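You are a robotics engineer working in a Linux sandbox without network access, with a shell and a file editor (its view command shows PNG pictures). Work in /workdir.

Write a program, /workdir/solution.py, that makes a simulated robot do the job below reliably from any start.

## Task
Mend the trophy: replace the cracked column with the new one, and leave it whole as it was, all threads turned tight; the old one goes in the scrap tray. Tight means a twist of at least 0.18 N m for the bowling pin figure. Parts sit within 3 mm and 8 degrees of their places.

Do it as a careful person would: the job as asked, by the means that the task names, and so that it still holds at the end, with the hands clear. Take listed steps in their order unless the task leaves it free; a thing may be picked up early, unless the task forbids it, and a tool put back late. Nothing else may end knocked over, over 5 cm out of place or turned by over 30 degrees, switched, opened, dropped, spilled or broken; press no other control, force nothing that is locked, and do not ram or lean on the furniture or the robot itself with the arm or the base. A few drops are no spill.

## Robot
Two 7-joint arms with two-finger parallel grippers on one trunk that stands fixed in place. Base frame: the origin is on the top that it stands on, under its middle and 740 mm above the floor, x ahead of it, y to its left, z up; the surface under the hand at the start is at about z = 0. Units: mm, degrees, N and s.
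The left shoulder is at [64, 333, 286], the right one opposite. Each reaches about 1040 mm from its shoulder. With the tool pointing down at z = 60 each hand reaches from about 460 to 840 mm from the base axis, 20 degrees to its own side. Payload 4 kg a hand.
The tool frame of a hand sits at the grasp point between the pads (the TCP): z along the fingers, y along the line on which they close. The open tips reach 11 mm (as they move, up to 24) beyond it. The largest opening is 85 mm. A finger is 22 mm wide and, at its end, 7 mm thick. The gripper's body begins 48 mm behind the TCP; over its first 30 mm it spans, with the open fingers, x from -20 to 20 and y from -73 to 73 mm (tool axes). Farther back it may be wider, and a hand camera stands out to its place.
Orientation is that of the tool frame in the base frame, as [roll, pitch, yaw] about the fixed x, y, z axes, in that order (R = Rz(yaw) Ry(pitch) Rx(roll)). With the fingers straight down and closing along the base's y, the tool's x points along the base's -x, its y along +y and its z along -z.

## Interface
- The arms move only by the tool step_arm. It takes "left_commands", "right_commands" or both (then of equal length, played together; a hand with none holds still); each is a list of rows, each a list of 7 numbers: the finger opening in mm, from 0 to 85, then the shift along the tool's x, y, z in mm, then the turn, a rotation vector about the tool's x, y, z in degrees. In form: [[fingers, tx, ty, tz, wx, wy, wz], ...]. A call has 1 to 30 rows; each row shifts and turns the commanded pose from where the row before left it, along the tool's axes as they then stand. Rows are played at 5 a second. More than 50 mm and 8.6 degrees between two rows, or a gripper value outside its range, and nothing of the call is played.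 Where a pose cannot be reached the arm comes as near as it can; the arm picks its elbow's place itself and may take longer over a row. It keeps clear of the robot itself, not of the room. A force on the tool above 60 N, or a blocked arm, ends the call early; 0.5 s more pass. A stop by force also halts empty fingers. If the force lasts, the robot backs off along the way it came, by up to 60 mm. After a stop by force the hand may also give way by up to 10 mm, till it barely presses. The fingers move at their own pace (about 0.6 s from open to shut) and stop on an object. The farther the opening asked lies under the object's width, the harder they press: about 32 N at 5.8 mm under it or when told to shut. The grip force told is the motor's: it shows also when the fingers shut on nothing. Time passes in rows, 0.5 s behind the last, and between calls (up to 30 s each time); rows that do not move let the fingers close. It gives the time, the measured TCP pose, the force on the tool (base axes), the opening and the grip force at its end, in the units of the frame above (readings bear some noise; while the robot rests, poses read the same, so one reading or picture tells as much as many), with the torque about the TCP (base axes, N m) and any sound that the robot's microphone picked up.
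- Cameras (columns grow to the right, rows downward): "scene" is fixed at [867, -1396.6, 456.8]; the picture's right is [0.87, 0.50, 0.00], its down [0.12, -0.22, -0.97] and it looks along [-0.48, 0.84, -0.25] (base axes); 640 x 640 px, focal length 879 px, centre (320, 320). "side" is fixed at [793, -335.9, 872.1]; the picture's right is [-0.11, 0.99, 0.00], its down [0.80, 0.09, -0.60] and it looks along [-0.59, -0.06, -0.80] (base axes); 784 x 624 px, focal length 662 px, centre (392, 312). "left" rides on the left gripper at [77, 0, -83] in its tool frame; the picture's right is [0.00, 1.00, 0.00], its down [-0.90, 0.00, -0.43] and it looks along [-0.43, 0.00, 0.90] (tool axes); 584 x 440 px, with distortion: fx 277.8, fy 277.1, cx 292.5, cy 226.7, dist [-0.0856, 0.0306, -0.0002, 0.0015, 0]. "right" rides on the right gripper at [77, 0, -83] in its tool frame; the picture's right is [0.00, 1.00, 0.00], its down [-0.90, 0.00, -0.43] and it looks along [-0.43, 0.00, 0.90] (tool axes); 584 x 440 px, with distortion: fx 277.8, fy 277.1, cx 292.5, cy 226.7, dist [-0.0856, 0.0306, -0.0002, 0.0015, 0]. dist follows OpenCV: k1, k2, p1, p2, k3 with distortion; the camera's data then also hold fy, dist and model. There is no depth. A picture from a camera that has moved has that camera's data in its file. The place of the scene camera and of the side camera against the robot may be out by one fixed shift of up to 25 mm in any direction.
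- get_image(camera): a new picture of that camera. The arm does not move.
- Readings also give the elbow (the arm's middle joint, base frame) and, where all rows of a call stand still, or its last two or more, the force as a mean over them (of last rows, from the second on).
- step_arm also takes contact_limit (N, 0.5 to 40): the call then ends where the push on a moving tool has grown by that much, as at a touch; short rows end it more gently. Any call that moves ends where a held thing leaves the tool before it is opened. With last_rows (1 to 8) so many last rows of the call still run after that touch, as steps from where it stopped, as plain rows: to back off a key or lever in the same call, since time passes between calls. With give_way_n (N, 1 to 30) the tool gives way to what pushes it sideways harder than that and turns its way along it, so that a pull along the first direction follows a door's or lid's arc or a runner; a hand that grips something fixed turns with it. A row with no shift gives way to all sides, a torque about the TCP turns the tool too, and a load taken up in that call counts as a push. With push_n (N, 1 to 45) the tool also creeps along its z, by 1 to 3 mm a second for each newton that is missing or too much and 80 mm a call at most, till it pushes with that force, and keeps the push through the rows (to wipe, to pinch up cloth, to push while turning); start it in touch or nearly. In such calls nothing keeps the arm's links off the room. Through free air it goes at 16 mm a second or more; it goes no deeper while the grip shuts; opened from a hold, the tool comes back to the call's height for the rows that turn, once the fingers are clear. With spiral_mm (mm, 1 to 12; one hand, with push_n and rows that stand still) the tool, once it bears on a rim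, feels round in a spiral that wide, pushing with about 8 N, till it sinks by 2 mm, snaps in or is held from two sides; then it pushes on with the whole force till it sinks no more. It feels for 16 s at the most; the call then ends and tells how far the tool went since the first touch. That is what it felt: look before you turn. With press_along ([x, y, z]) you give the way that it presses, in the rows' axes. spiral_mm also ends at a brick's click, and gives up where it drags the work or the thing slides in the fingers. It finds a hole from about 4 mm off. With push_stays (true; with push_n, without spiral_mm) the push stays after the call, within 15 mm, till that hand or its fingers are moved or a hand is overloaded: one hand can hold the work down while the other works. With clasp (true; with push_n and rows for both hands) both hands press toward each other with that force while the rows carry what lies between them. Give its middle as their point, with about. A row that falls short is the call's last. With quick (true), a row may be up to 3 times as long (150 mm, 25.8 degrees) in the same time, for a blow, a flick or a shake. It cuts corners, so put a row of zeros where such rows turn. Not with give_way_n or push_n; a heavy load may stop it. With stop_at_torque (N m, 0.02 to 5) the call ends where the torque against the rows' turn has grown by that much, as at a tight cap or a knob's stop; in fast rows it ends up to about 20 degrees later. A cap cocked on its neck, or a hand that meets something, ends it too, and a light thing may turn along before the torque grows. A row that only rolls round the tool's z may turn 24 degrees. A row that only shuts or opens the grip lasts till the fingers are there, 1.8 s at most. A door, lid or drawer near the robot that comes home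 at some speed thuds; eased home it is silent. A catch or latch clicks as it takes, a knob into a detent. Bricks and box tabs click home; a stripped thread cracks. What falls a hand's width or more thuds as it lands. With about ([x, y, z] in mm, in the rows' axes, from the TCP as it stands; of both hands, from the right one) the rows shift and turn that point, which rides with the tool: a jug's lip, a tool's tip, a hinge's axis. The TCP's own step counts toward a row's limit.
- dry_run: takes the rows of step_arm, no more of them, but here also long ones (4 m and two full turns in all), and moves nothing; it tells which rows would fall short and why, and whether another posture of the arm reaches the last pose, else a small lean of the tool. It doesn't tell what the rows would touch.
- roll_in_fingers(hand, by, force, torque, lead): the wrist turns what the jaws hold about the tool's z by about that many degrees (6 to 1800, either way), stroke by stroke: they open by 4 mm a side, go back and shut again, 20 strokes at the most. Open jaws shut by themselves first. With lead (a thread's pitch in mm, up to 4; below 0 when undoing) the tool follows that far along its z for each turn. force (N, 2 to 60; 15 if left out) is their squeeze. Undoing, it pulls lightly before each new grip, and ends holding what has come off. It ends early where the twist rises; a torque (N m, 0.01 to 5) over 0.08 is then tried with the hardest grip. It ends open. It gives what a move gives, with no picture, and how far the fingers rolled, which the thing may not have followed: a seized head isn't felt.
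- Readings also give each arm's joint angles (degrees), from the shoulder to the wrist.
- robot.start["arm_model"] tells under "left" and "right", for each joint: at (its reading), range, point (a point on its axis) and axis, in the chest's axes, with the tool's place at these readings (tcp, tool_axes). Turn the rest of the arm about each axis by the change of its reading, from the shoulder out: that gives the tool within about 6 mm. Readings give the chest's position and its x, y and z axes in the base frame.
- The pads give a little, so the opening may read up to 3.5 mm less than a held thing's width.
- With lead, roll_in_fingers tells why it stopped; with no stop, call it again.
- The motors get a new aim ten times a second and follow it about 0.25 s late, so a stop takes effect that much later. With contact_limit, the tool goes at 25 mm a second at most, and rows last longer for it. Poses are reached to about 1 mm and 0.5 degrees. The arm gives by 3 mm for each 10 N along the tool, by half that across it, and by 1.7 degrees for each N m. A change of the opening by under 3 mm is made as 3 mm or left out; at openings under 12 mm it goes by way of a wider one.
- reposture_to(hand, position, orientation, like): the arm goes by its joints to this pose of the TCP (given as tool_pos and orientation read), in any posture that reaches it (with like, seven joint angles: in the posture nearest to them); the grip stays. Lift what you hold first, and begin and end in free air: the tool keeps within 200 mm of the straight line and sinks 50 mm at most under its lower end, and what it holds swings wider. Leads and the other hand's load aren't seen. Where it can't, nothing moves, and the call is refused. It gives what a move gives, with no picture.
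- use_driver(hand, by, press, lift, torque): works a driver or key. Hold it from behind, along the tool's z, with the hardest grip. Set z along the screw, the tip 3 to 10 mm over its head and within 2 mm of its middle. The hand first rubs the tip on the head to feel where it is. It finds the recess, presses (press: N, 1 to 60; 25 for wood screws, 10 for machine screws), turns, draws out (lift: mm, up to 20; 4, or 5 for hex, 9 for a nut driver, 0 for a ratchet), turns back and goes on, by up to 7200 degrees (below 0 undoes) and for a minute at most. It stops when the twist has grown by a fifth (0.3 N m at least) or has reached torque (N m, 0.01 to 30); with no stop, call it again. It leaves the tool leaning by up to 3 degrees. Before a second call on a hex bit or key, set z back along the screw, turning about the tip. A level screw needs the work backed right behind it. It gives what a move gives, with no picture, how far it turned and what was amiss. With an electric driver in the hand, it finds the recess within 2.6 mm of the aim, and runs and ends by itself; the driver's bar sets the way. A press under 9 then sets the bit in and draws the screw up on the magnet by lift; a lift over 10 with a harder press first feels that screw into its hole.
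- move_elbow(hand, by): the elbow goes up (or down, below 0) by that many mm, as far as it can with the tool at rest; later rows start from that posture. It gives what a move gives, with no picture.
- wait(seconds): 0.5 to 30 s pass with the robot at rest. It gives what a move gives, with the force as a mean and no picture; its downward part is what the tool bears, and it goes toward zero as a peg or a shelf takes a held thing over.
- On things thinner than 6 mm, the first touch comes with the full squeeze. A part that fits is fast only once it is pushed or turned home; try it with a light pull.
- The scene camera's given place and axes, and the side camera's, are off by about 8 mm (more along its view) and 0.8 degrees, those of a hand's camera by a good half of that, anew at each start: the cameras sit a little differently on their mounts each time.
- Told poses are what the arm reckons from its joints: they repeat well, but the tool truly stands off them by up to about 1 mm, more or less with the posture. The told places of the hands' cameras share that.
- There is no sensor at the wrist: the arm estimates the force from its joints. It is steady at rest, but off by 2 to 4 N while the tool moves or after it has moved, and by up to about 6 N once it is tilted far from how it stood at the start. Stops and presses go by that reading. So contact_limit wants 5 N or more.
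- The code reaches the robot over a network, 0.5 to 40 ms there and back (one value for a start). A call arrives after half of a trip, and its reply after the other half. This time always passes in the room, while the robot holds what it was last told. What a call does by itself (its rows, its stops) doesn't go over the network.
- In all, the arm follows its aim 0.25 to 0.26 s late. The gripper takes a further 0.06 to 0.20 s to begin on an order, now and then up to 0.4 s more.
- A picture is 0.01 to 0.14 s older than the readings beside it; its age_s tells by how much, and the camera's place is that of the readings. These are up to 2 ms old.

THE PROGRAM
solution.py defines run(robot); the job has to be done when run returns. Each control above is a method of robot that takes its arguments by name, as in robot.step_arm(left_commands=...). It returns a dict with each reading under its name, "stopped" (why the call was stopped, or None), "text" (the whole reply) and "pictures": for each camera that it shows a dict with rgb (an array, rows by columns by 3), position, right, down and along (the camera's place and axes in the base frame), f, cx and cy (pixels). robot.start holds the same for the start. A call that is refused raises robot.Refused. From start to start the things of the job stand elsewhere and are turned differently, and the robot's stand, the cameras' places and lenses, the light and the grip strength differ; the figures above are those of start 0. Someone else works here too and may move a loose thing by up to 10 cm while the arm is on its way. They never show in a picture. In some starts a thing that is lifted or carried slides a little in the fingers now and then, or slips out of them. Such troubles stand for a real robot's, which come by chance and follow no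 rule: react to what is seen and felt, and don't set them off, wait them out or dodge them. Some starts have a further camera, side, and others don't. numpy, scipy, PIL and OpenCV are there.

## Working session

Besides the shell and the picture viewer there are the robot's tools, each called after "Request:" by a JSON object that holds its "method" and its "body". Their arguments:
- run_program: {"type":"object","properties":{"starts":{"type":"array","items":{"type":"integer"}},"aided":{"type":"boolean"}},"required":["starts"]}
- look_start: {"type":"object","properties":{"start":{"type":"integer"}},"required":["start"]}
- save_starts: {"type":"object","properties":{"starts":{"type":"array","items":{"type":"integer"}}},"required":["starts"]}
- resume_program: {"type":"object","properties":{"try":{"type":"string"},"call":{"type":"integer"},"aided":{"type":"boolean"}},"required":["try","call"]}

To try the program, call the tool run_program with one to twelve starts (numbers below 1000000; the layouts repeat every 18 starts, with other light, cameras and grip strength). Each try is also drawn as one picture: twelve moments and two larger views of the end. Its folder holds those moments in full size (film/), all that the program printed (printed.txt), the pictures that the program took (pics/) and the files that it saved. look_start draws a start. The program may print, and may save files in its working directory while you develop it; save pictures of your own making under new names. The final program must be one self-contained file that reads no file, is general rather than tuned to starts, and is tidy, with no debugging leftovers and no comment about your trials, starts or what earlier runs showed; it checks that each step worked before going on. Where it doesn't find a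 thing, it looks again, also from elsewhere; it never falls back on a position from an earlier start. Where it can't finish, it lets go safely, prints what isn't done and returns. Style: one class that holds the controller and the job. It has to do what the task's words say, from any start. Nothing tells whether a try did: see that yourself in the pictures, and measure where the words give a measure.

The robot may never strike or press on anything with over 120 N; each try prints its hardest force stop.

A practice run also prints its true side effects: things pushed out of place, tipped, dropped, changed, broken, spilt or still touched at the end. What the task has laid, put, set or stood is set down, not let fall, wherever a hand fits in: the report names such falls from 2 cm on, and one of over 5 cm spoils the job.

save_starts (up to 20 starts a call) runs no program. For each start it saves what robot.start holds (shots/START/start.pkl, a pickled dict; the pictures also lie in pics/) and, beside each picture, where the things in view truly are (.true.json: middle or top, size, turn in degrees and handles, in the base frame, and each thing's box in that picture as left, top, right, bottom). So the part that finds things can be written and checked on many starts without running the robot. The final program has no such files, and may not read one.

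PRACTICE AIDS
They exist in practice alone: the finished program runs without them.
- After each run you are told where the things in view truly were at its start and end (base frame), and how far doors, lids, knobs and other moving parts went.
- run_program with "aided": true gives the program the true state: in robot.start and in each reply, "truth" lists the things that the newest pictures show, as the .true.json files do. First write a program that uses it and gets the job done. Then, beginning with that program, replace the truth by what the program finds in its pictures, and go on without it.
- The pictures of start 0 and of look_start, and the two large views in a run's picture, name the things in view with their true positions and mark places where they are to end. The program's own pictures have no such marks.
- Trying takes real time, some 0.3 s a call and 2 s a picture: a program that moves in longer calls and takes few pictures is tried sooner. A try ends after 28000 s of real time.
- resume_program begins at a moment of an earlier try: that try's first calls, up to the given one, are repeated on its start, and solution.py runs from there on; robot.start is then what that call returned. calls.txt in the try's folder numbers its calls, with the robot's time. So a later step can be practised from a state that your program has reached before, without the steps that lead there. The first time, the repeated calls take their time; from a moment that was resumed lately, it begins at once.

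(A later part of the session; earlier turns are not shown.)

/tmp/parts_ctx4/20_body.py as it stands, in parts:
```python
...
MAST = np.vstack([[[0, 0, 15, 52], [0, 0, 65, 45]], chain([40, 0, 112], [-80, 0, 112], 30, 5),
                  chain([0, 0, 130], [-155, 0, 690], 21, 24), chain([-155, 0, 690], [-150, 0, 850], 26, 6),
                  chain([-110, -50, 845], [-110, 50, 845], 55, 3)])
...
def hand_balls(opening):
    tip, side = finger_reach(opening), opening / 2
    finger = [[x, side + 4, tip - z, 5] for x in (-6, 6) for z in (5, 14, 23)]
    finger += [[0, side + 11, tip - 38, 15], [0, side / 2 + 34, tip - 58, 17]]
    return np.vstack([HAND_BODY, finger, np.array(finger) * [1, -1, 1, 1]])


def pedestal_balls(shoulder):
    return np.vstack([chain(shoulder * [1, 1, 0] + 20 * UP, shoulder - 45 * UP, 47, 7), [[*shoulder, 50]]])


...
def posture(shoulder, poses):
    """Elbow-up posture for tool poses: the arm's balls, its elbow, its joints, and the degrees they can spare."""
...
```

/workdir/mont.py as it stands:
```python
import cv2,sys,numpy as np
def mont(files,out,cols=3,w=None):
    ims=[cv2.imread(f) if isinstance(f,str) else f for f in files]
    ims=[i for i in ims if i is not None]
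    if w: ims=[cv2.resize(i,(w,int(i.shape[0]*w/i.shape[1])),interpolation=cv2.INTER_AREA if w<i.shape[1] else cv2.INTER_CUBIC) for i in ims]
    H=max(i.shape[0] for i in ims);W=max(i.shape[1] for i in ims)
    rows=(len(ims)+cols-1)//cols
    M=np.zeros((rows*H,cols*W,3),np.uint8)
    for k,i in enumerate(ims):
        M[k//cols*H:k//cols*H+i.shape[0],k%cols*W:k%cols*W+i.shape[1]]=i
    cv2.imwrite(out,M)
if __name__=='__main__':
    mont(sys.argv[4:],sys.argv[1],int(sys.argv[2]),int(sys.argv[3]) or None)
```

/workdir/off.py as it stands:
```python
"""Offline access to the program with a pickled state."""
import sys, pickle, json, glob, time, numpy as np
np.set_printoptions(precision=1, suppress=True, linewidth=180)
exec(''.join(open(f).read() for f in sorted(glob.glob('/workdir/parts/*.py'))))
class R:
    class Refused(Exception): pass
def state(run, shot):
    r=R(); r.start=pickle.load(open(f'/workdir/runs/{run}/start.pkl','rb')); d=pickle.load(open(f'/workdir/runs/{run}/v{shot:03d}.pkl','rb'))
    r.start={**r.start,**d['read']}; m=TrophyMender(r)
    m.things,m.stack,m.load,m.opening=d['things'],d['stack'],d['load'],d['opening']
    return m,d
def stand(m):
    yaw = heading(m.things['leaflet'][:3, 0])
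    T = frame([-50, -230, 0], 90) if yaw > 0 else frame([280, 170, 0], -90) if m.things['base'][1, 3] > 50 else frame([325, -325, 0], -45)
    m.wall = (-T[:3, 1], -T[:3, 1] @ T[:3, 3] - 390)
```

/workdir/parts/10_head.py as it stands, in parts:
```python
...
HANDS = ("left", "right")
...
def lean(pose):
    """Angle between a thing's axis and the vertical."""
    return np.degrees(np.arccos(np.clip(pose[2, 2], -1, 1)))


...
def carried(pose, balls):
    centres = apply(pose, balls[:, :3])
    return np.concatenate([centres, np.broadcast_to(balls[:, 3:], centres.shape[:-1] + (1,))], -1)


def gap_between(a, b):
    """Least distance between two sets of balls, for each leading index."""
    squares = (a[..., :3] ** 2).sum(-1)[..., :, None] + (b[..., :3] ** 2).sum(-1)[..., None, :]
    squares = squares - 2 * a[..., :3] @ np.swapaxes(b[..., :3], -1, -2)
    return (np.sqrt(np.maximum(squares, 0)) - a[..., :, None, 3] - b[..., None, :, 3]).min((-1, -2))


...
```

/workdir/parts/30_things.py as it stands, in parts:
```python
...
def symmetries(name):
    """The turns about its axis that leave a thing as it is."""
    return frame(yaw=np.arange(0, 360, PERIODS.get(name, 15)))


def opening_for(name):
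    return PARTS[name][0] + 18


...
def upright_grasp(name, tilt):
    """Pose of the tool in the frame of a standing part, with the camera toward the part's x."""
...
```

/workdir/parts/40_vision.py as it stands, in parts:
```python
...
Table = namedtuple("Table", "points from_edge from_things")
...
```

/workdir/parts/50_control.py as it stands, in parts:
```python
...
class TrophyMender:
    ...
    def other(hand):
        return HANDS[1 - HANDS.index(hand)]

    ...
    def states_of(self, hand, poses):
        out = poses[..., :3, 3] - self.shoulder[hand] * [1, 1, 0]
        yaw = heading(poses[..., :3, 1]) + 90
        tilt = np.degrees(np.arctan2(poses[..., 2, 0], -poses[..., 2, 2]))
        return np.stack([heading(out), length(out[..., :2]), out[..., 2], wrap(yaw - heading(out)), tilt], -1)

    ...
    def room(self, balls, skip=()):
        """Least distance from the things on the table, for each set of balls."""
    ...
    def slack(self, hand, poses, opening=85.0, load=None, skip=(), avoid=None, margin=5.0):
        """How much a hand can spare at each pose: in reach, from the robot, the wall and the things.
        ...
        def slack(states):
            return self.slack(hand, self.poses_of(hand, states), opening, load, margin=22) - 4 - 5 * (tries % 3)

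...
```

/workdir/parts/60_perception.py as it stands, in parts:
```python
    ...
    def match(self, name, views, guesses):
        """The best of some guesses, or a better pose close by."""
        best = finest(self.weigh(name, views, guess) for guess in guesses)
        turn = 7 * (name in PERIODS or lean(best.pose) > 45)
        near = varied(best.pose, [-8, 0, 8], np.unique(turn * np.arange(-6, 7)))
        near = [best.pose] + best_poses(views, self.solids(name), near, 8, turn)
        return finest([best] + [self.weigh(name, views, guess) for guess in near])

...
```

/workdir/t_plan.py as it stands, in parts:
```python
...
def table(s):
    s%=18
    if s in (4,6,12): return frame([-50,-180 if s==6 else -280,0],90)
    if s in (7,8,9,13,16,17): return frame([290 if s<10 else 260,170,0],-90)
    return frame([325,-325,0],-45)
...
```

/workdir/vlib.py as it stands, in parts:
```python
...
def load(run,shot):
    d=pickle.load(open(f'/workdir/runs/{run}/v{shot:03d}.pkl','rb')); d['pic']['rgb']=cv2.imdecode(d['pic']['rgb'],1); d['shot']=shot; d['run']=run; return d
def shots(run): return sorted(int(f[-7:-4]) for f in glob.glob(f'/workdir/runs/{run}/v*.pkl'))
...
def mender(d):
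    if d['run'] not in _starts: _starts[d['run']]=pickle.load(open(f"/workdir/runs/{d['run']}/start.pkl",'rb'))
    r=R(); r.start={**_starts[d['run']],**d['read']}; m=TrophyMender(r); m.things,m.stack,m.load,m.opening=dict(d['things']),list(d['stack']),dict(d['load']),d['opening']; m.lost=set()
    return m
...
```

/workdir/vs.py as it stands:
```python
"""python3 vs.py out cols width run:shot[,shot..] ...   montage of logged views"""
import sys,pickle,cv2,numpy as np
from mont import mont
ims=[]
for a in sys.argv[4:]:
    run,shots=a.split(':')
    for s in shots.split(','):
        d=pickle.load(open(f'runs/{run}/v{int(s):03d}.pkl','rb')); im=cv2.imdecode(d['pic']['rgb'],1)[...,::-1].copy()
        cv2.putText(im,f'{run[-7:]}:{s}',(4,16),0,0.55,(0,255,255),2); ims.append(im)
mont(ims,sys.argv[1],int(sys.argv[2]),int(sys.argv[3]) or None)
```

```bash
cd /workdir && grep -n "SEE base\|DROP\|Trying\|PLAN\|LOAD\|true" runs/019_start55/log.txt | cut -c1-150 | head -70; sed -n 140,185p runs/019_start55/log.txt | cut -c1-200
```

```text
16:   SEE base 1.09 err [-0.5 -1.   0. ] yaw -0.3 tilt 0.0/0
26:   SEE base 0.99 err [-1.3  2.3  0. ] yaw 0.2 tilt 0.0/0
27:   SEE base 1.06 err [3.4 2.9 0. ] yaw 0.3 tilt 0.0/0
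28:   SEE base 1.03 err [ 2.  -1.7  0. ] yaw 0.1 tilt 0.0/0
35:   SEE base 1.01 err [1.1 0.8 0. ] yaw 0.4 tilt 0.0/0
36:   SEE base 1.05 err [1.1 1.  0. ] yaw 0.2 tilt 0.0/0
37:   SEE base 1.02 err [1.  0.9 0. ] yaw 0.2 tilt 0.0/0
43:   SEE base 1.02 err [0.8 0.8 0. ] yaw 0.4 tilt 0.0/0
47:   SEE base 0.96 err [0.4 0.8 0. ] yaw 0.3 tilt 0.0/0
51:   SEE base 0.97 err [0.4 1.  0. ] yaw 0.4 tilt 0.0/0
58:   SEE base 0.93 err [0.4 0.9 0. ] yaw 0.6 tilt 0.0/0
65:   SEE base 0.98 err [0.5 0.9 0. ] yaw 0.7 tilt 0.0/0
73:   SEE base 0.98 err [0.6 0.8 0. ] yaw 0.7 tilt 0.0/0
81:   SEE base 0.97 err [0.8 1.1 0. ] yaw 0.6 tilt 0.0/0
89:   SEE base 0.98 err [0.6 0.2 0. ] yaw 0.7 tilt 0.0/0
97:   SEE base 0.97 err [0.7 0.2 0. ] yaw 0.8 tilt 0.0/0
105:   SEE base 0.94 err [0.8 0.1 0. ] yaw 0.9 tilt 0.0/0
113:   SEE base 0.96 err [0.8 0.2 0. ] yaw 1.0 tilt 0.0/0
121:   SEE base 0.97 err [0.8 0.1 0. ] yaw 0.9 tilt 0.0/0
128:PLAN figure aside right 0 spot [160.  20.   0.]
129:DROP figure from [ 200. -240.  254.]
132:Trying again: the figure has slipped out of the right hand.
141:  true [199.0, -240.0, 213.0] 0 found rod err [ 0.8  0.1 -0. ] yaw 0.0 tilt 0.0/0
150:   SEE base 0.87 err [1.3 1.5 0. ] yaw -1.6 tilt 0.0/0
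151:   SEE base 0.79 err [ 1.9 -1.6  0. ] yaw -2.8 tilt 0.0/0
152:   SEE base 0.79 err [-1.4 -1.2  0. ] yaw -2.6 tilt 0.0/0
160:   SEE base 1.10 err [ 0.6 -0.6  0. ] yaw -0.3 tilt 0.0/0
161:   SEE base 1.05 err [ 0.6 -0.4  0. ] yaw -0.3 tilt 0.0/0
162:   SEE base 1.07 err [ 0.4 -0.5  0. ] yaw -0.1 tilt 0.0/0
168:   SEE base 1.05 err [ 0.5 -0.6  0. ] yaw -0.3 tilt 0.0/0
172:   SEE base 1.07 err [ 0.5 -0.8  0. ] yaw -0.1 tilt 0.0/0
176:   SEE base 1.07 err [ 0.7 -0.6  0. ] yaw -0.1 tilt 0.0/0
182:PLAN figure aside left 0 spot [ 100. -120.    0.]
185:   LOAD figure [ 4.8 -0.6 -6.3 -0.2 -1.7 -0. ] err [-0.2  3.9 -7.5] yaw 0.0 tilt 1.5/0
193:PLAN riser aside left 0 spot [ -20. -160.    0.]
197:   SEE base 1.01 err [ 0.1 -0.9  0. ] yaw -0.3 tilt 0.0/0
199:Trying again: the riser has been moved.
201:PLAN riser aside left 0 spot [ -20. -160.    0.]
205:   SEE base 0.99 err [ 0.  -0.7  0. ] yaw -0.2 tilt 0.0/0
209:   SEE base 1.00 err [-0.1 -0.6  0. ] yaw -0.1 tilt 0.0/0
216:   LOAD riser [ 0.  -0.  -1.  -0.2  0.4  0. ] err [ 0.3  0.2 -0.4] yaw 0.0 tilt 0.4/0
224:PLAN tier aside left 0 spot [ 340. -300.    0.]
229:   SEE base 0.94 err [-0.4 -0.8  0. ] yaw -0.0 tilt 0.0/0
233:   SEE base 0.95 err [-0.3 -0.5  0. ] yaw 0.0 tilt 0.0/0
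240:Trying again: the tier has slipped out of the left hand.
249:  true [329.0, -295.0, 8.0] 0 found aside err [-4.3 -3.7  0. ] yaw -4.9 tilt 0.0/0
250:PLAN cracked column tray right -30 tray [ 398.7 -510.6    4. ]
254:   SEE base 1.06 err [0.6 1.2 0. ] yaw 0.6 tilt 0.0/0
258:   SEE base 1.05 err [-0.4  1.   0. ] yaw 0.9 tilt 0.0/0
265:   LOAD cracked column [-0.7  0.3 -0.1 -0.1 -0.1  0. ] err [ 0.   0.  -1.5] yaw 0.0 tilt 0.1/0
275:PLAN new column rod right -30 rod [ 205.6 -233.    42. ]
280:Trying again: the new column has been moved.
282:PLAN new column rod right -30 rod [ 205.6 -233.    42. ]
295:DROP new column from [ 203. -395.   65.]
298:Trying again: the new column has slipped out of the right hand.
308:  true [139.0, -402.0, 21.0] 90 found aside err [1.2 0.4 0. ] yaw -0.0 tilt 90.0/90
   SEE figure 1.10 err [ 1.7 -1.3 -0. ] yaw 0.0 tilt 0.0/0
  true [199.0, -240.0, 213.0] 0 found rod err [ 0.8  0.1 -0. ] yaw 0.0 tilt 0.0/0
  #122 step_a r n25  t239/492 [ 196.3 -832.   399.5] st [-0.  -0.1] F [1.3 0.6 2.5] Mz 0.01 gap 45.3 0.0 elb 32 
  #124 step_a l n12  t242/494 [ 200.3 -240.3  328.8] st [110.2   0. ] F [ 1.7 -0.3  0. ] Mz 0.01 gap 85.2 0.0 elb 53 
  #125 get_im l n0  v028
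  #127 step_a l n15  t245/498 [ 201.  -240.5  329.7] st [0.  0.1] F [ 2.4  0.4 -1.4] Mz 0.05 gap 85.2 0.1 elb 91 
  #128 move_e l n0 by=36.598859656428886 t247/499 [ 200.7 -240.5  330.1] st [0.1 0.1] F [2.8 0.6 0.1] Mz -0.05 gap 85.2 0.1 elb 45 
  #129 get_im l n0  v029
  #131 step_a l n15  t251/503 [ 200.8 -240.   330.5] st [-110.    -0.2] F [4.1 0.7 0.7] Mz -0.03 gap 85.2 0.0 elb 79 
  #132 get_im l n0  v030
   SEE base 0.87 err [1.3 1.5 0. ] yaw -1.6 tilt 0.0/0
   SEE base 0.79 err [ 1.9 -1.6  0. ] yaw -2.8 tilt 0.0/0
   SEE base 0.79 err [-1.4 -1.2  0. ] yaw -2.6 tilt 0.0/0
  #134 step_a l n4  t261/523 [ 199.9 -240.5  235. ] st [-109.7   -0.2] F [1.8 0.4 1.5] Mz 0.02 gap 85.2 0.1 elb 99 
  #135 move_e l n0 by=34.985311505748996 t262/524 [ 200.  -240.5  235.2] st [-109.8   -0.2] F [2.9 1.3 1.3] Mz -0.13 gap 85.2 0.0 elb 52 
  #136 get_im l n0  v031
  #138 step_a l n16  t266/527 [ 200.9 -240.6  235.3] st [-0.3 -0.2] F [ 0.4 -1.   4. ] Mz 0.15 gap 85.2 0.0 elb 2 
  #139 get_im l n0  v032
  #141 step_a l n15  t270/530 [ 200.  -240.4  234.8] st [110.   -0.1] F [ 2.3 -1.2  1.2] Mz 0.14 gap 85.2 0.0 elb 60 
  #142 get_im l n0  v033
   SEE base 1.10 err [ 0.6 -0.6  0. ] yaw -0.3 tilt 0.0/0
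   SEE base 1.05 err [ 0.6 -0.4  0. ] yaw -0.3 tilt 0.0/0
   SEE base 1.07 err [ 0.4 -0.5  0. ] yaw -0.1 tilt 0.0/0
   MOUNT left [ 1.3 -0.4 10.   0.  -0.1 -0. ] err [ 0.5 -0.6  0. ] yaw -0.2 tilt 0.0/0
  #143 step_a l n1  t274/539 [ 200.2 -240.3  235. ] st [109.9  -0.1] F [ 2.3 -1.2  1.1] Mz 0.15 gap 45.3 0.1 elb 61 
  #145 step_a l n30  t281/543 [ 200.3 -240.8  347.5] st [-121.3   -0.1] F [1.  0.6 1.8] Mz -0.02 gap 45.3 0.1 elb 38 
  #146 step_a l n3  t282/544 [ 200.4 -240.3  309.9] st [-124.8   -0.1] F [1.2 0.  1.9] Mz 0.04 gap 45.3 0.1 elb 41 
  #147 get_im l n0  v034
   SEE base 1.05 err [ 0.5 -0.6  0. ] yaw -0.3 tilt 0.0/0
   tier err [ 0.5 -0.6 -0. ] yaw -0.6 tilt 0.0/0
  #148 step_a l n4 contact_limit=8 t287/550 [ 200.  -240.3  218.2] st [-125.3   -0.1] F [ 1.2 -0.2  1.7] Mz 0.09 gap 45.3 0.0 elb 51 
  #149 get_im l n0  v035
   SEE base 1.07 err [ 0.5 -0.8  0. ] yaw -0.1 tilt 0.0/0
   tier err [ 0.5 -0.8 -0. ] yaw -0.2 tilt 0.0/0
  #150 step_a l n1  t289/552 [ 199.7 -240.3  218.8] st [-124.8   -0.1] F [ 0.6 -0.1  1.7] Mz 0.16 gap 45.3 0.1 elb 50 
  #151 get_im l n0  v036
   SEE base 1.07 err [ 0.7 -0.6  0. ] yaw -0.1 tilt 0.0/0
   tier err [ 0.7 -0.6 -0. ] yaw -0.1 tilt 0.0/0
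  #152 step_a l n1  t291/560 [ 199.6 -240.5  218.9] st [-124.8   -0.1] F [ 0.2 -0.9  2.1] Mz 0.17 gap 26.1 28.8 elb 50 
  #153 step_a l n22  t296/578 [ 200.6 -240.2  216.8] st [124.2   0.1] F [2.8 0.9 1.8] Mz -0.33 gap 26.1 28.7 elb 85 
  #154 step_a l n5 contact_limit=6 t297/581 [ 200.6 -240.3  225.2] st [124.9   0.1] F [ 2.6 -0.7  0. ] Mz -0.02 gap 26.1 28.9 elb 83 
  #155 step_a l n4 contact_limit=8 t301/585 [ 200.  -239.9  307.2] st [125.   0.] F [1.8 2.1 1.2] Mz -0.11 gap 26.1 28.6 elb 68 
PLAN figure aside left 0 spot [ 100. -120.    0.]
  #157 step_a l n19  t306/591 [ 100.3 -119.7  141.8] st [-4.9 -0.2] F [2.2 0.5 0.4] Mz 0.12 gap 26.1 29.0 elb 5 
  #158 get_im l n0  v037
   LOAD figure [ 4.8 -0.6 -6.3 -0.2 -1.7 -0. ] err [-0.2  3.9 -7.5] yaw 0.0 tilt 1.5/0
```

```bash
cd /workdir && for s in 49 50 51 52 53 54 55 56 57 58; do echo == $s; grep -v "^  #" runs/019_start$s/printed.txt | cut -c1-200 | uniq | head -12; done; tail -30 runs/019_start55/printed.txt | cut -c1-300
```

```text
== 49
DROP new column from [140. 154. 188.]
  true [72.0, 161.0, 21.0] 90 found aside err [ 0.  -0.6  0. ] yaw -0.0 tilt 90.0/90
DROP figure from [303. 274. 184.]
  true [285.0, 579.0, 12.0] 98 found rod err [ -78.8 -397.9  201. ] yaw -0.0 tilt 0.0/98
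Trying again: the new column has been moved.
Trying again: the new column has slipped out of the left hand.
Trying again: the figure has slipped out of the left hand.
Trying again: the figure is not squarely between the fingers.
Not done: the figure is not tight.
== 50
  true [200.0, -201.0, 8.0] 0 found aside err [-1.5  0.6  0. ] yaw -0.1 tilt 0.0/0
DROP cracked column from [ 265. -461.  115.]
  true [264.0, -462.0, 80.0] 0 found aside err [115.7 100.9 -42.5] yaw 0.0 tilt 0.0/0
Trying again: the tier has slipped out of the right hand.
Trying again: the cracked column has slipped out of the right hand.
Giving up: no hand can hold the cracked column (aside).
Not done: the new column is not on the trophy; the tier is not on the trophy; the riser is not on the trophy; the figure is not on the trophy; the cra
== 51
DROP riser from [ 287. -254.  201.]
  true [241.0, 138.0, 14.0] 0 found aside err [-1.3  0.1  0. ] yaw 0.0 tilt 0.0/0
DROP tier from [ 245. -125.   77.]
  true [240.0, -131.0, 8.0] 0 found aside err [-0.5 -0.2  0. ] yaw -0.1 tilt 0.0/0
Trying again: the riser has slipped out of the right hand.
Trying again: the tier has slipped out of the right hand.
== 52
DROP figure from [207. 202. 249.]
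  true [339.0, -124.0, 12.0] 98 found rod err [-134.1  329.9  201. ] yaw 0.0 tilt 0.0/98
Trying again: the figure has slipped out of the left hand.
Trying again: the figure is not squarely between the fingers.
Not done: the new column is not on the trophy; the cracked column is not in the scrap tray; the figure is not tight.
== 53
DROP cracked column from [155. 127. 199.]
  true [172.0, 39.0, 38.0] 180 found aside unseen
DROP new column from [197.  66. 190.]
  true [239.0, 3.0, 38.0] 0 found aside unseen
Trying again: the cracked column has slipped out of the left hand.
Trying again: the new column has slipped out of the left hand.
Giving up: no hand can hold the new column (aside).
Not done: the new column is not on the trophy; the tier is not on the trophy; the riser is not on the trophy; the figure is not on the trophy; the fig
== 54
DROP tier from [ 175. -250.  204.]
  true [135.0, -202.0, 8.0] 180 found aside err [-0.1 -0.  -0. ] yaw -0.0 tilt 0.0/180
DROP cracked column from [ 325. -326.  202.]
  true [279.0, -426.0, 21.0] 90 found aside err [ 1.1 -0.4 -0. ] yaw 0.0 tilt 90.0/90
Trying again: the tier has slipped out of the left hand.
Trying again: the cracked column has slipped out of the right hand.
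Giving up: no hand can hold the tier (aside).
Not done: the tier is not on the trophy; the riser is not on the trophy; the figure is not on the trophy; the figure is not tight.
== 55
DROP figure from [ 200. -240.  254.]
  true [199.0, -240.0, 213.0] 0 found rod err [ 0.8  0.1 -0. ] yaw 0.0 tilt 0.0/0
  true [329.0, -295.0, 8.0] 0 found aside err [-4.3 -3.7  0. ] yaw -4.9 tilt 0.0/0
DROP new column from [ 203. -395.   65.]
  true [139.0, -402.0, 21.0] 90 found aside err [1.2 0.4 0. ] yaw -0.0 tilt 90.0/90
Trying again: the figure has slipped out of the right hand.
Trying again: the riser has been moved.
Trying again: the tier has slipped out of the left hand.
Trying again: the new column has been moved.
Trying again: the new column has slipped out of the right hand.
Giving up: no hand can hold the new column (aside).
Not done: the new column is not on the trophy; the tier is not on the trophy; the riser is not on the trophy; the figure is not on the trophy; the fig
== 56
DROP cracked column from [ 300. -395.  201.]
  true [309.0, -452.0, 38.0] 0 found aside err [-117.8  179.4   -0.5] yaw -0.0 tilt 0.0/0
Trying again: the cracked column has slipped out of the right hand.
Giving up: no hand can hold the cracked column (aside).
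Not done: the new column is not on the trophy; the tier is not on the trophy; the riser is not on the trophy; the figure is not on the trophy; the cra
== 57
  true [82.0, -173.0, 14.0] 0 found aside err [ 0.5 -0.1  0. ] yaw -0.0 tilt 0.0/0
DROP cracked column from [ 164. -233.   72.]
  true [164.0, -234.0, 80.0] 0 found rod err [-0.5  0.7 -0.5] yaw -0.0 tilt 0.0/0
DROP new column from [ 254. -382.   77.]
  true [209.0, -448.0, 21.0] 90 found aside err [ 1.9  1.  -0. ] yaw -0.0 tilt 90.0/90
Trying again: the riser has slipped out of the left hand.
Trying again: the cracked column has slipped out of the right hand.
Trying again: the new column has slipped out of the right hand.
== 58
DROP figure from [ 202. -338.  249.]
  true [513.0, -481.0, -728.0] 98 found rod err [-314.2  147.7  941. ] yaw 0.0 tilt 0.0/98
Trying again: the figure has slipped out of the right hand.
Trying again: the figure is not squarely between the fingers.
Not done: the new column is not on the trophy; the cracked column is not in the scrap tray; the figure is not tight.
DROP figure from [ 200. -240.  254.]
  true [199.0, -240.0, 213.0] 0 found rod err [ 0.8  0.1 -0. ] yaw 0.0 tilt 0.0/0
  true [329.0, -295.0, 8.0] 0 found aside err [-4.3 -3.7  0. ] yaw -4.9 tilt 0.0/0
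DROP new column from [ 203. -395.   65.]
  true [139.0, -402.0, 21.0] 90 found aside err [1.2 0.4 0. ] yaw -0.0 tilt 90.0/90
Trying again: the figure has slipped out of the right hand.
Trying again: the riser has been moved.
Trying again: the tier has slipped out of the left hand.
Trying again: the new column has been moved.
Trying again: the new column has slipped out of the right hand.
Giving up: no hand can hold the new column (aside).
Not done: the new column is not on the trophy; the tier is not on the trophy; the riser is not on the trophy; the figure is not on the trophy; the fig
```

```bash
cd /workdir && OMP_NUM_THREADS=1 python3 - <<'E'
from vlib import *
run='019_start55'
for s in range(20,46):
    d=load(run,s); 
    t={x['name']:x for x in d['truth'] or []}
    b=t.get('trophy base'); f=t.get('bowling pin figure')
    print(s,d['call'],round(d['read']['clock']), b and (b['centre'],b['yaw']), f and (f['centre'],f['yaw'],f['tilt']))
E
sed -n 108,141p runs/019_start55/log.txt | cut -c1-170; python3 vs.py /tmp/a.png 3 480 019_start55:35,36,37,38,39,40
```

```text
20 78 149 ([199.0, -240.0, 86.0], -59.0) ([199.0, -240.0, 210.0], -116.0, 0)
21 84 163 ([199.0, -240.0, 86.0], -59.0) ([199.0, -240.0, 210.0], 134.0, 0)
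22 90 177 ([199.0, -240.0, 86.0], -59.0) ([199.0, -240.0, 211.0], 23.0, 0)
23 96 191 ([199.0, -240.0, 86.0], -59.0) ([199.0, -240.0, 212.0], -87.0, 0)
24 102 204 ([199.0, -240.0, 86.0], -59.0) ([199.0, -240.0, 213.0], 163.0, 0)
25 113 221 ([199.0, -240.0, 86.0], -59.0) ([199.0, -240.0, 213.0], 58.0, 0)
26 116 225 ([199.0, -240.0, 86.0], -59.0) ([199.0, -240.0, 213.0], 58.0, 0)
27 120 230 ([199.0, -240.0, 86.0], -59.0) ([199.0, -240.0, 213.0], 58.0, 0)
28 125 242 ([199.0, -240.0, 86.0], -59.0) ([199.0, -240.0, 213.0], 58.0, 0)
29 129 247 ([199.0, -240.0, 86.0], -59.0) ([199.0, -240.0, 213.0], 58.0, 0)
30 132 251 ([199.0, -240.0, 86.0], -59.0) ([199.0, -240.0, 213.0], 58.0, 0)
31 136 262 ([199.0, -240.0, 86.0], -59.0) ([199.0, -240.0, 213.0], 58.0, 0)
32 139 266 ([199.0, -240.0, 86.0], -59.0) ([199.0, -240.0, 213.0], 58.0, 0)
33 142 270 ([199.0, -240.0, 86.0], -59.0) ([199.0, -240.0, 213.0], 58.0, 0)
34 147 282 ([199.0, -240.0, 86.0], -59.0) ([199.0, -240.0, 213.0], 58.0, 0)
35 149 287 ([199.0, -240.0, 86.0], -59.0) ([199.0, -240.0, 213.0], 58.0, 0)
36 151 289 ([199.0, -240.0, 86.0], -59.0) ([199.0, -240.0, 213.0], 58.0, 0)
37 158 306 ([206.0, -234.0, 86.0], -15.0) ([100.0, -127.0, 138.0], -34.0, 0)
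38 164 315 ([206.0, -234.0, 86.0], -15.0) ([101.0, -123.0, 46.0], -33.0, 0)
39 168 319 ([206.0, -234.0, 86.0], -15.0) ([101.0, -123.0, 46.0], -33.0, 0)
40 173 326 ([206.0, -234.0, 86.0], -15.0) ([101.0, -123.0, 46.0], -33.0, 0)
41 175 330 ([206.0, -234.0, 86.0], -15.0) ([101.0, -123.0, 46.0], -33.0, 0)
42 181 341 ([206.0, -234.0, 86.0], -15.0) ([101.0, -123.0, 46.0], -33.0, 0)
43 187 349 ([206.0, -234.0, 86.0], -15.0) ([101.0, -123.0, 46.0], -33.0, 0)
44 193 356 ([206.0, -234.0, 86.0], -15.0) ([101.0, -123.0, 46.0], -33.0, 0)
45 195 361 ([206.0, -234.0, 86.0], -15.0) ([101.0, -123.0, 46.0], -33.0, 0)
  #92 step_a r n1  t180/387 [ 199.7 -239.4  215.2] st [-125.    -0.2] F [ 2.6  0.9 -0.5] Mz 0.2 gap 26.1 28.9 elb 89 
  #93 step_a r n22  t184/404 [ 200.2 -240.2  216.1] st [124.9  -0.2] F [ 5.3 -2.6  5.6] Mz 0.17 gap 26.1 28.4 elb 20 
  #94 step_a r n1  t186/407 [ 200.3 -240.3  216. ] st [125.1  -0.2] F [ 3.   1.5 -0.7] Mz 0.26 gap 45.3 0.1 elb 20 
  #95 step_a r n21  t191/411 [ 199.4 -239.   213.6] st [-125.6    0. ] F [1.8 0.2 1.2] Mz 0.21 gap 45.3 0.1 elb 91 
  #96 get_im r n0  v023
   SEE base 0.96 err [0.8 0.2 0. ] yaw 1.0 tilt 0.0/0
   tier err [ 0.8  0.2 -0. ] yaw 0.7 tilt 0.0/0
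  #97 step_a r n1  t192/413 [ 199.5 -239.9  215.7] st [-125.1    0. ] F [1.9 1.2 1.1] Mz 0.0 gap 45.3 0.0 elb 91 
  #98 step_a r n1  t194/415 [ 199.7 -239.9  215.7] st [-125.    0.] F [2.3 1.2 1. ] Mz 0.08 gap 26.1 29.1 elb 91 
  #99 step_a r n22  t198/431 [ 199.6 -239.8  216.3] st [124.6   0. ] F [-0.4 -0.2  6.6] Mz 0.12 gap 26.1 28.6 elb 21 
  #100 step_a r n1  t200/434 [ 199.6 -239.9  216.3] st [124.8  -0.1] F [0.1 0.9 1. ] Mz 0.17 gap 45.3 0.0 elb 21 
  #101 step_a r n21  t204/438 [ 199.1 -239.4  214.6] st [-125.4    0. ] F [1.2 2.2 0.7] Mz 0.24 gap 45.3 0.0 elb 91 
  #102 get_im r n0  v024
   SEE base 0.97 err [0.8 0.1 0. ] yaw 0.9 tilt 0.0/0
   tier err [ 0.8  0.1 -0. ] yaw 0.7 tilt 0.0/0
  #103 step_a r n1  t206/441 [ 199.5 -239.5  216.3] st [-125.    0.] F [1.  1.4 0.6] Mz 0.27 gap 45.3 0.2 elb 91 
  #104 step_a r n1  t207/443 [ 199.8 -239.5  216.3] st [-124.9    0. ] F [2.4 1.  1.5] Mz 0.29 gap 26.1 28.9 elb 91 
  #105 step_a r n22  t212/461 [ 200.3 -239.7  217. ] st [125.   -0.1] F [ 2.4 -0.3  7.2] Mz 0.16 gap 26.1 28.7 elb 20 
  #106 step_a r n5 contact_limit=6 t214/466 [ 199.8 -239.9  222.3] st [125.1  -0.1] F [ 1.8  0.4 -0.1] Mz 0.3 gap 26.1 29.2 elb 20 
  #107 step_a r n4 contact_limit=8 t217/470 [ 199.6 -240.   304.8] st [125.1  -0.1] F [1.2 0.1 1.8] Mz 0.03 gap 26.1 28.4 elb 26 
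PLAN figure aside right 0 spot [160.  20.   0.]
DROP figure from [ 200. -240.  254.]
  #109 step_a r n5  t219/472 [ 199.7 -240.   304.7] st [125.1  -0.1] F [1.3 0.  2.3] Mz 0.02 gap 33.3 0.0 elb 26 
  #110 step_a r n1  t220/473 [ 199.7 -240.   304.6] st [125.1  -0.1] F [1.2 0.  2.3] Mz 0.02 gap 45.3 0.1 elb 26 
Trying again: the figure has slipped out of the right hand.
  #112 step_a r n3  t221/474 [ 200.1 -240.   329.2] st [110.1   0.1] F [0.5 0.4 0.8] Mz 0.13 gap 45.3 0.0 elb 17 
  #113 get_im r n0  v025
  #115 step_a r n15  t225/478 [ 199.8 -239.9  329.7] st [-0.1 -0.1] F [-0.5  0.8  0. ] Mz 0.24 gap 45.3 0.0 elb 64 
  #116 get_im r n0  v026
  #118 step_a r n15  t228/481 [ 200.  -239.8  329.5] st [-110.1   -0. ] F [2.  1.5 1.4] Mz 0.07 gap 45.3 0.0 elb 194 
  #119 move_e r n0 by=36.70384317931166 t230/483 [ 200.  -239.6  329.4] st [-110.    0.] F [1.6 1.8 1.8] Mz 0.17 gap 45.3 0.1 elb 78 
  #120 get_im r n0  v027
   SEE figure 1.10 err [ 1.7 -1.3 -0. ] yaw 0.0 tilt 0.0/0
  true [199.0, -240.0, 213.0] 0 found rod err [ 0.8  0.1 -0. ] yaw 0.0 tilt 0.0/0
```

View /tmp/a.png

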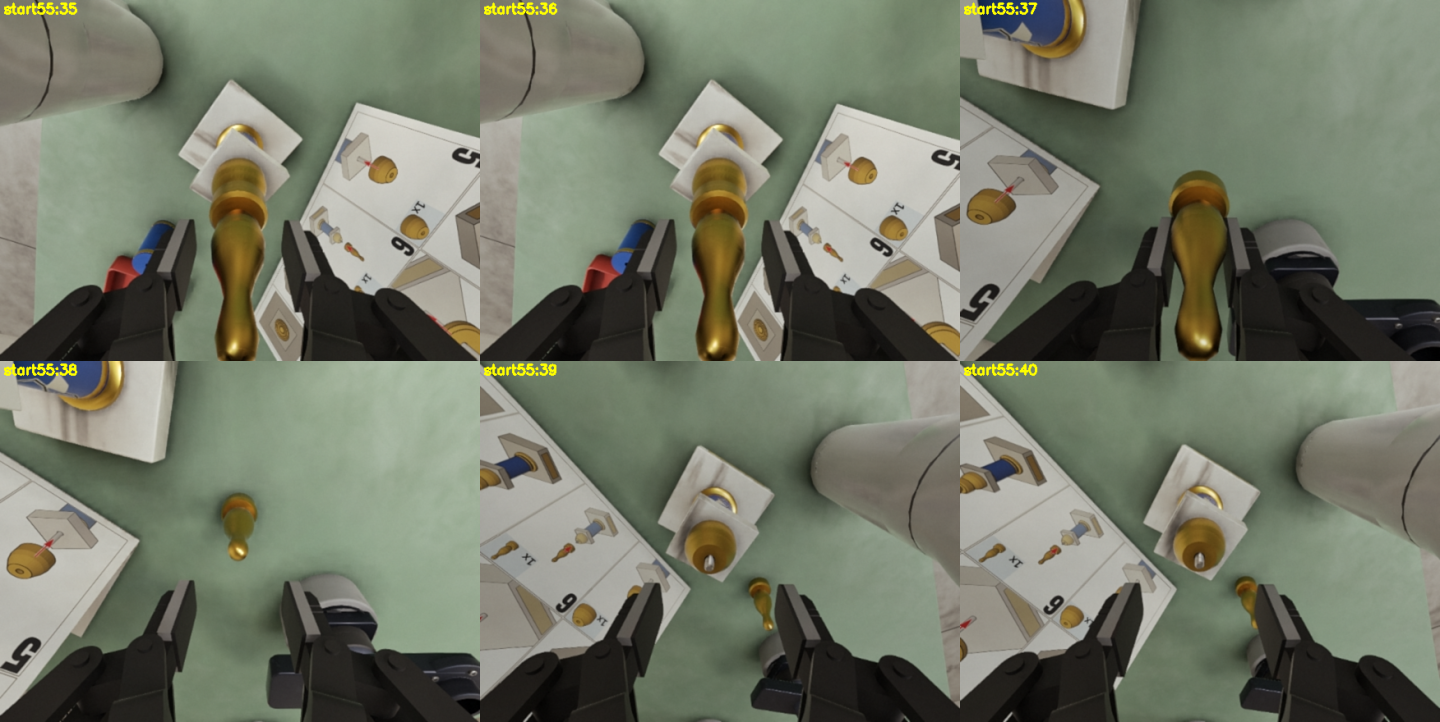

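```bash
cd /workdir && sed -n 181,192p runs/016_start37/log.txt | cut -c1-200; echo; sed -n 168,182p runs/019_start50/log.txt | cut -c1-200; echo; sed -n 170,180p runs/019_start57/log.txt | cut -c1-200; echo; grep -h "LOAD" runs/018*/log.txt runs/019*/log.txt | awk '{print}' | python3 -c "
import sys,re,numpy as np
for l in sys.stdin:
    m=re.match(r'\s+LOAD ([a-z ]+) \[(.*?)\]',l); v=np.array(m[2].split(),float)
    if abs(v[:3]).max()>2: print(l.strip()[:140])
"
```

```text
PLAN tier rod right -20 rod [ 199. -241.  117.]
  #182 step_a r n1  t300/623 [ 201.8 -239.1  264.3] st [ -1.6 -29.9] F [-0.9  0.4 -0.5] Mz 0.26 gap 74.1 0.1 elb 8 
  #184 step_a r n13  t303/625 [ 185.3 -470.5   90.8] st [-11.6 -20.2] F [ 0.7 -0.1 -0.2] Mz 0.15 gap 74.1 0.1 elb 70 
  #185 get_im r n0  v042
  #186 step_a r n3 contact_limit=8 t306/630 [ 185.7 -470.7   25.4] st [-11.5 -20.2] F [ 0.7 -1.   0.8] Mz 0.34 gap 74.1 0.0 elb 74 
  #187 get_im r n0  v043
  #188 step_a r n1  t308/632 [ 185.6 -470.5   25.2] st [-11.5 -20.2] F [ 1.  -1.5  1.8] Mz 0.3 gap 55.9 28.5 elb 73 
  #189 step_a r n5 contact_limit=6 t309/634 [ 185.8 -471.1   33.5] st [-11.4 -20.2] F [ 0.  -0.1 -1.4] Mz 0.12 gap 55.9 27.8 elb 75 
  #190 step_a r n3 contact_limit=8 t312/637 [ 185.5 -470.7   79.6] st [-11.7 -19.9] F [ 0.3 -1.2 -0.3] Mz 0.07 gap 14.0 2.8 elb 74 {'stopped': 'stopped in row 3 (right hand): the held thing left the t
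Trying again: the tier has slipped out of the right hand.
  #191 get_im s n0  v044
  #192 get_im l n0  v045

  #139 get_im r n0  v032
   SEE base 1.12 err [-1.1  0.1  0. ] yaw -0.1 tilt 0.0/0
   tier err [-1.1  0.1 -0. ] yaw -0.1 tilt 0.0/0
  #140 step_a r n1  t271/556 [ 265.2 -465.6  142. ] st [-35.5 -20. ] F [-0.8 -0.7  4.1] Mz 0.29 gap 56.1 31.4 elb 103 
  #141 step_a r n5 contact_limit=10 t273/559 [ 265.3 -465.8  150.4] st [-35.4 -20. ] F [-0.2 -0.4  1. ] Mz -0.03 gap 56.1 31.8 elb 100 
  #142 step_a r n4 contact_limit=12 t276/565 [ 265.4 -465.5  226.8] st [-35.5 -20. ] F [ 1.5 -0.3 -0.9] Mz 0.16 gap 56.1 31.9 elb 66 
  #144 step_a r n16  t280/571 [ 204.1 -197.7   90.2] st [-12.7 -20. ] F [-0.3 -1.1 -0.2] Mz 0.11 gap 56.1 31.9 elb 21 
  #145 get_im r n0  v033
   LOAD tier [ 0.4  0.  -0.1  0.1 -0.3 -0. ] err [-0.1  0.4 -0.4] yaw -0.2 tilt 0.5/0
  #146 step_a r n1  t281/573 [ 204.5 -198.6   89.9] st [-12.5 -20.2] F [-1.5 -1.   0.4] Mz 0.18 gap 56.1 31.8 elb 22 
  #147 step_a r n3 contact_limit=8 t283/575 [ 203.8 -198.8   50.1] st [-12.6 -20. ] F [-0.5 -0.4  1.6] Mz 0.21 gap 2.3 0.0 elb 23 {'stopped': 'stopped in row 3 (right hand): the held thing left the to
  #148 step_a r n1  t284/576 [ 203.9 -198.6   49.9] st [-12.6 -20. ] F [-2.  -0.9  0.9] Mz 0.02 gap 73.9 0.0 elb 23 
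Trying again: the tier has slipped out of the right hand.
  #149 step_a r n10 contact_limit=10 t295/583 [ 203.5 -198.7  290.7] st [-12.7 -19.9] F [-0.3  0.1 -2.5] Mz 0.19 gap 73.9 0.1 elb 3 
  #151 step_a r n14  t298/585 [ 200.3 -200.5  330.3] st [-109.9   -0.1] F [-0.6 -0.8 -0.1] Mz 0.13 gap 73.9 0.0 elb 7 

   tier err [ 0.2 -0.1 -0. ] yaw 0.3 tilt 0.0/0
  #148 step_a l n3 contact_limit=8 t290/573 [ 163.8 -232.6  158.6] st [69.8 -0.1] F [ 2.  -1.1  0.8] Mz -0.02 gap 58.3 0.1 elb 59 
  #149 get_im l n0  v034
   SEE base 1.02 err [0.  0.1 0. ] yaw 0.1 tilt 0.0/0
   tier err [ 0.   0.1 -0. ] yaw 0.1 tilt 0.0/0
  #150 step_a l n1  t292/579 [ 163.1 -233.2  159.5] st [69.8 -0.1] F [ 1.4 -0.8  1. ] Mz 0.09 gap 40.0 34.6 elb 59 
  #151 step_a l n6 contact_limit=10 t294/583 [ 163.  -232.7  166.2] st [69.8 -0.1] F [ 0.6  0.2 -0.4] Mz -0.04 gap 40.0 34.4 elb 58 
  #152 step_a l n3 contact_limit=12 t297/588 [ 163.5 -232.9  227.3] st [69.8 -0.1] F [-0.1 -0.4 -1.7] Mz 0.14 gap 40.0 34.8 elb 57 
  #154 step_a l n17  t300/592 [  56.3 -148.9  174.9] st [24.2  0.1] F [ 0.6 -0.3 -0.4] Mz -0.17 gap 0.0 17.3 elb 25 {'stopped': 'stopped in row 13 (left hand): the held thing left the tool; the comman
  #155 step_a l n1  t301/593 [  56.2 -149.1  175.2] st [24.2  0.2] F [ 0.6 -0.1  0.5] Mz -0.05 gap 58.9 0.1 elb 25 
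Trying again: the riser has slipped out of the left hand.

LOAD figure [-1.1  2.6  2.6  4.5  0.6  0. ] err [-0.3 -0.7  0.1] yaw -0.0 tilt 4.5/5
LOAD tier [-1.2  0.6 -2.1  0.1 -0.3 -0.1] err [-0.9 -0.  -1.7] yaw 0.0 tilt 0.3/0
LOAD tier [-0.3 -0.  -6.3  0.1  1.2  0.1] err [ 0.7 -0.4 -1. ] yaw -0.2 tilt 1.0/0
LOAD figure [ 4.8 -0.6 -6.3 -0.2 -1.7 -0. ] err [-0.2  3.9 -7.5] yaw 0.0 tilt 1.5/0
LOAD tier [ 0.6  0.1 -9.6 -0.  -2.6  0.2] err [-0.8 -0.2 -0.3] yaw 0.5 tilt 2.5/2
```

```bash
cd /workdir
cat >> vlib.py <<'E'
def full(run,shot):
    """Mender in the state logged with a view (newer runs)."""
    d=load(run,shot); m=mender(d)
    for k,v in d['more'].items(): setattr(m,k,v)
    m.lost=set(m.lost); m.table=Table(*pickle.load(open(f'/workdir/runs/{run}/table.pkl','rb')))
    return m,d
E
OMP_NUM_THREADS=1 python3 - <<'E'
from vlib import *
for run,name in (('019_start54','tier'),('019_start55','new column'),('019_start53','new column')):
    s=shots(run)[-1]; m,d=full(run,s)
    print(run,name,'stack',m.stack,{k:(v[:3,3].round().tolist(),round(lean(v))) for k,v in m.things.items()})
    print(' truth',{t['name']:(t.get('centre'),t.get('tilt')) for t in d['truth']})
    places=m.things[name]@symmetries(name)
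    rows=[]
    for hand in HANDS:
      for tilt in range(-90,91,10):
        g=upright_grasp(name,tilt); poses=places@g; ok=abs(poses[:,2,1])<0.05
        for p in poses[ok]:
            sh=m.shoulder[hand]; arm,_,_,spare=posture(sh,p[None]); end=carried(p[None],hand_balls(opening_for(name))); gr=carried(p[None],hand_balls(85))
            fixed=np.vstack([MAST,pedestal_balls(m.shoulder[m.other(hand)])])
            v=[2*spare[0],(end[...,2]-end[...,3]).min(),gap_between(np.concatenate([arm,gr],-2),fixed)[0]-16,gap_between(gr,pedestal_balls(sh))[0]-16,m.room(end,[name])[0]-5,m.room(arm[...,10:,:])[0]-25, m.slack(hand,p[None],opening_for(name),None,[name],MAST[:1])[0]]
            rows.append((min(v),hand,tilt,m.states_of(hand,p)[3:].round(),np.round(v)))
    for r in sorted(rows,key=lambda r:-r[0])[:4]: print('  ',r[1:])
E
python3 vs.py /tmp/a.png 3 480 019_start54:$(ls runs/019_start54/v*.pkl | tail -3 | head -1 | sed 's/.*v0*\([0-9]*\).pkl/\1/') 019_start55:$(ls runs/019_start55/v*.pkl | tail -3 | head -1| sed 's/.*v0*\([0-9]*\).pkl/\1/') 019_start53:$(ls runs/019_start53/v*.pkl | tail -3 | head -1| sed 's/.*v0*\([0-9]*\).pkl/\1/')
```

```text
019_start54 tier stack ['new column'] {'base': ([203.0, -285.0, 0.0], 0), 'tray': ([468.0, -580.0, 0.0], 0), 'leaflet': ([433.0, -49.0, 0.0], 0), 'figure': ([360.0, -440.0, 0.0], 0), 'riser': ([181.0, -120.0, 0.0], 0), 'tier': ([135.0, -202.0, 0.0], 0), 'cracked column': ([468.0, -580.0, 4.0], 0), 'new column': ([203.0, -285.0, 42.0], 0)}
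 truth {'trophy base': ([203.0, -285.0, 86.0], 0), 'column ring': ([203.0, -285.0, 38.0], 0), 'column': ([203.0, -285.0, 80.0], 0), 'marble tier': ([135.0, -202.0, 8.0], 180), 'trophy riser': ([181.0, -120.0, 14.0], 0), 'bowling pin figure': ([360.0, -440.0, 46.0], 0), 'cracked column': ([468.0, -580.0, 42.0], 0), 'scrap tray': (None, None), 'trophy leaflet': ([434.0, -50.0, 133.0], 0)}
   ('right', -40, array([ 26., -40.]), array([64.,  9., 26., 66., 17., 84., 17.]))
   ('right', -30, array([ 26., -30.]), array([ 40.,   9.,  38.,  64.,  18., 130.,  18.]))
   ('left', 10, array([-11.,  10.]), array([ 23.,   8.,  14., 385.,  16., 149.,  14.]))
   ('left', 0, array([-11.,  -0.]), array([ 58.,   8.,   3., 403.,  12., 122.,   3.]))
019_start55 new column stack [] {'base': ([206.0, -233.0, 0.0], 0), 'tray': ([397.0, -508.0, 0.0], 0), 'leaflet': ([428.0, -143.0, 0.0], 0), 'figure': ([101.0, -123.0, 0.0], 0), 'riser': ([-20.0, -160.0, 0.0], 0), 'tier': ([325.0, -299.0, 0.0], 0), 'cracked column': ([398.0, -509.0, 4.0], 0), 'new column': ([178.0, -398.0, 21.0], 90)}
 truth {'trophy base': ([206.0, -234.0, 86.0], 0), 'column ring': ([205.0, -234.0, 38.0], 0), 'column': ([139.0, -402.0, 21.0], 90), 'marble tier': ([329.0, -295.0, 8.0], 0), 'trophy riser': ([-20.0, -160.0, 14.0], 0), 'bowling pin figure': ([101.0, -123.0, 46.0], 0), 'cracked column': ([398.0, -509.0, 42.0], 0), 'scrap tray': (None, None)}
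   ('left', -90, array([90., -0.]), array([-12.,   9., -33., 601.,  71., 113., -33.]))
   ('left', 90, array([-90.,   0.]), array([-12.,   9., -33., 601.,  71., 113., -33.]))
   ('right', 20, array([-108.,  -70.]), array([ 14., -39., 236., -48.,  96., 245., -48.]))
   ('left', -60, array([91., 30.]), array([-12.,   7., -50., 601.,  80., 135., -50.]))
019_start53 new column stack [] {'base': ([151.0, 142.0, 0.0], 0), 'tray': ([170.0, -141.0, 0.0], 0), 'leaflet': ([469.0, 250.0, 0.0], 0), 'figure': ([400.0, -80.0, 0.0], 0), 'riser': ([300.0, 160.0, 0.0], 0), 'tier': ([261.0, 280.0, 0.0], 0), 'cracked column': ([170.0, -141.0, 4.0], 0), 'new column': ([47.0, 53.0, 0.0], 0)}
 truth {}
   ('right', -20, array([-32., -20.]), array([ 86.,  65.,   9., 291.,  19., 140.,   9.]))
   ('right', -20, array([-17., -20.]), array([ 84.,  65.,  -1., 291.,  33., 146.,  -1.]))
   ('right', -20, array([-46., -20.]), array([ 85.,  65.,  -1., 280.,  -1., 137.,  -1.]))
   ('right', -50, array([-32., -50.]), array([ 39.,  37.,   3., 291.,  -2.,  79.,  -2.]))
```

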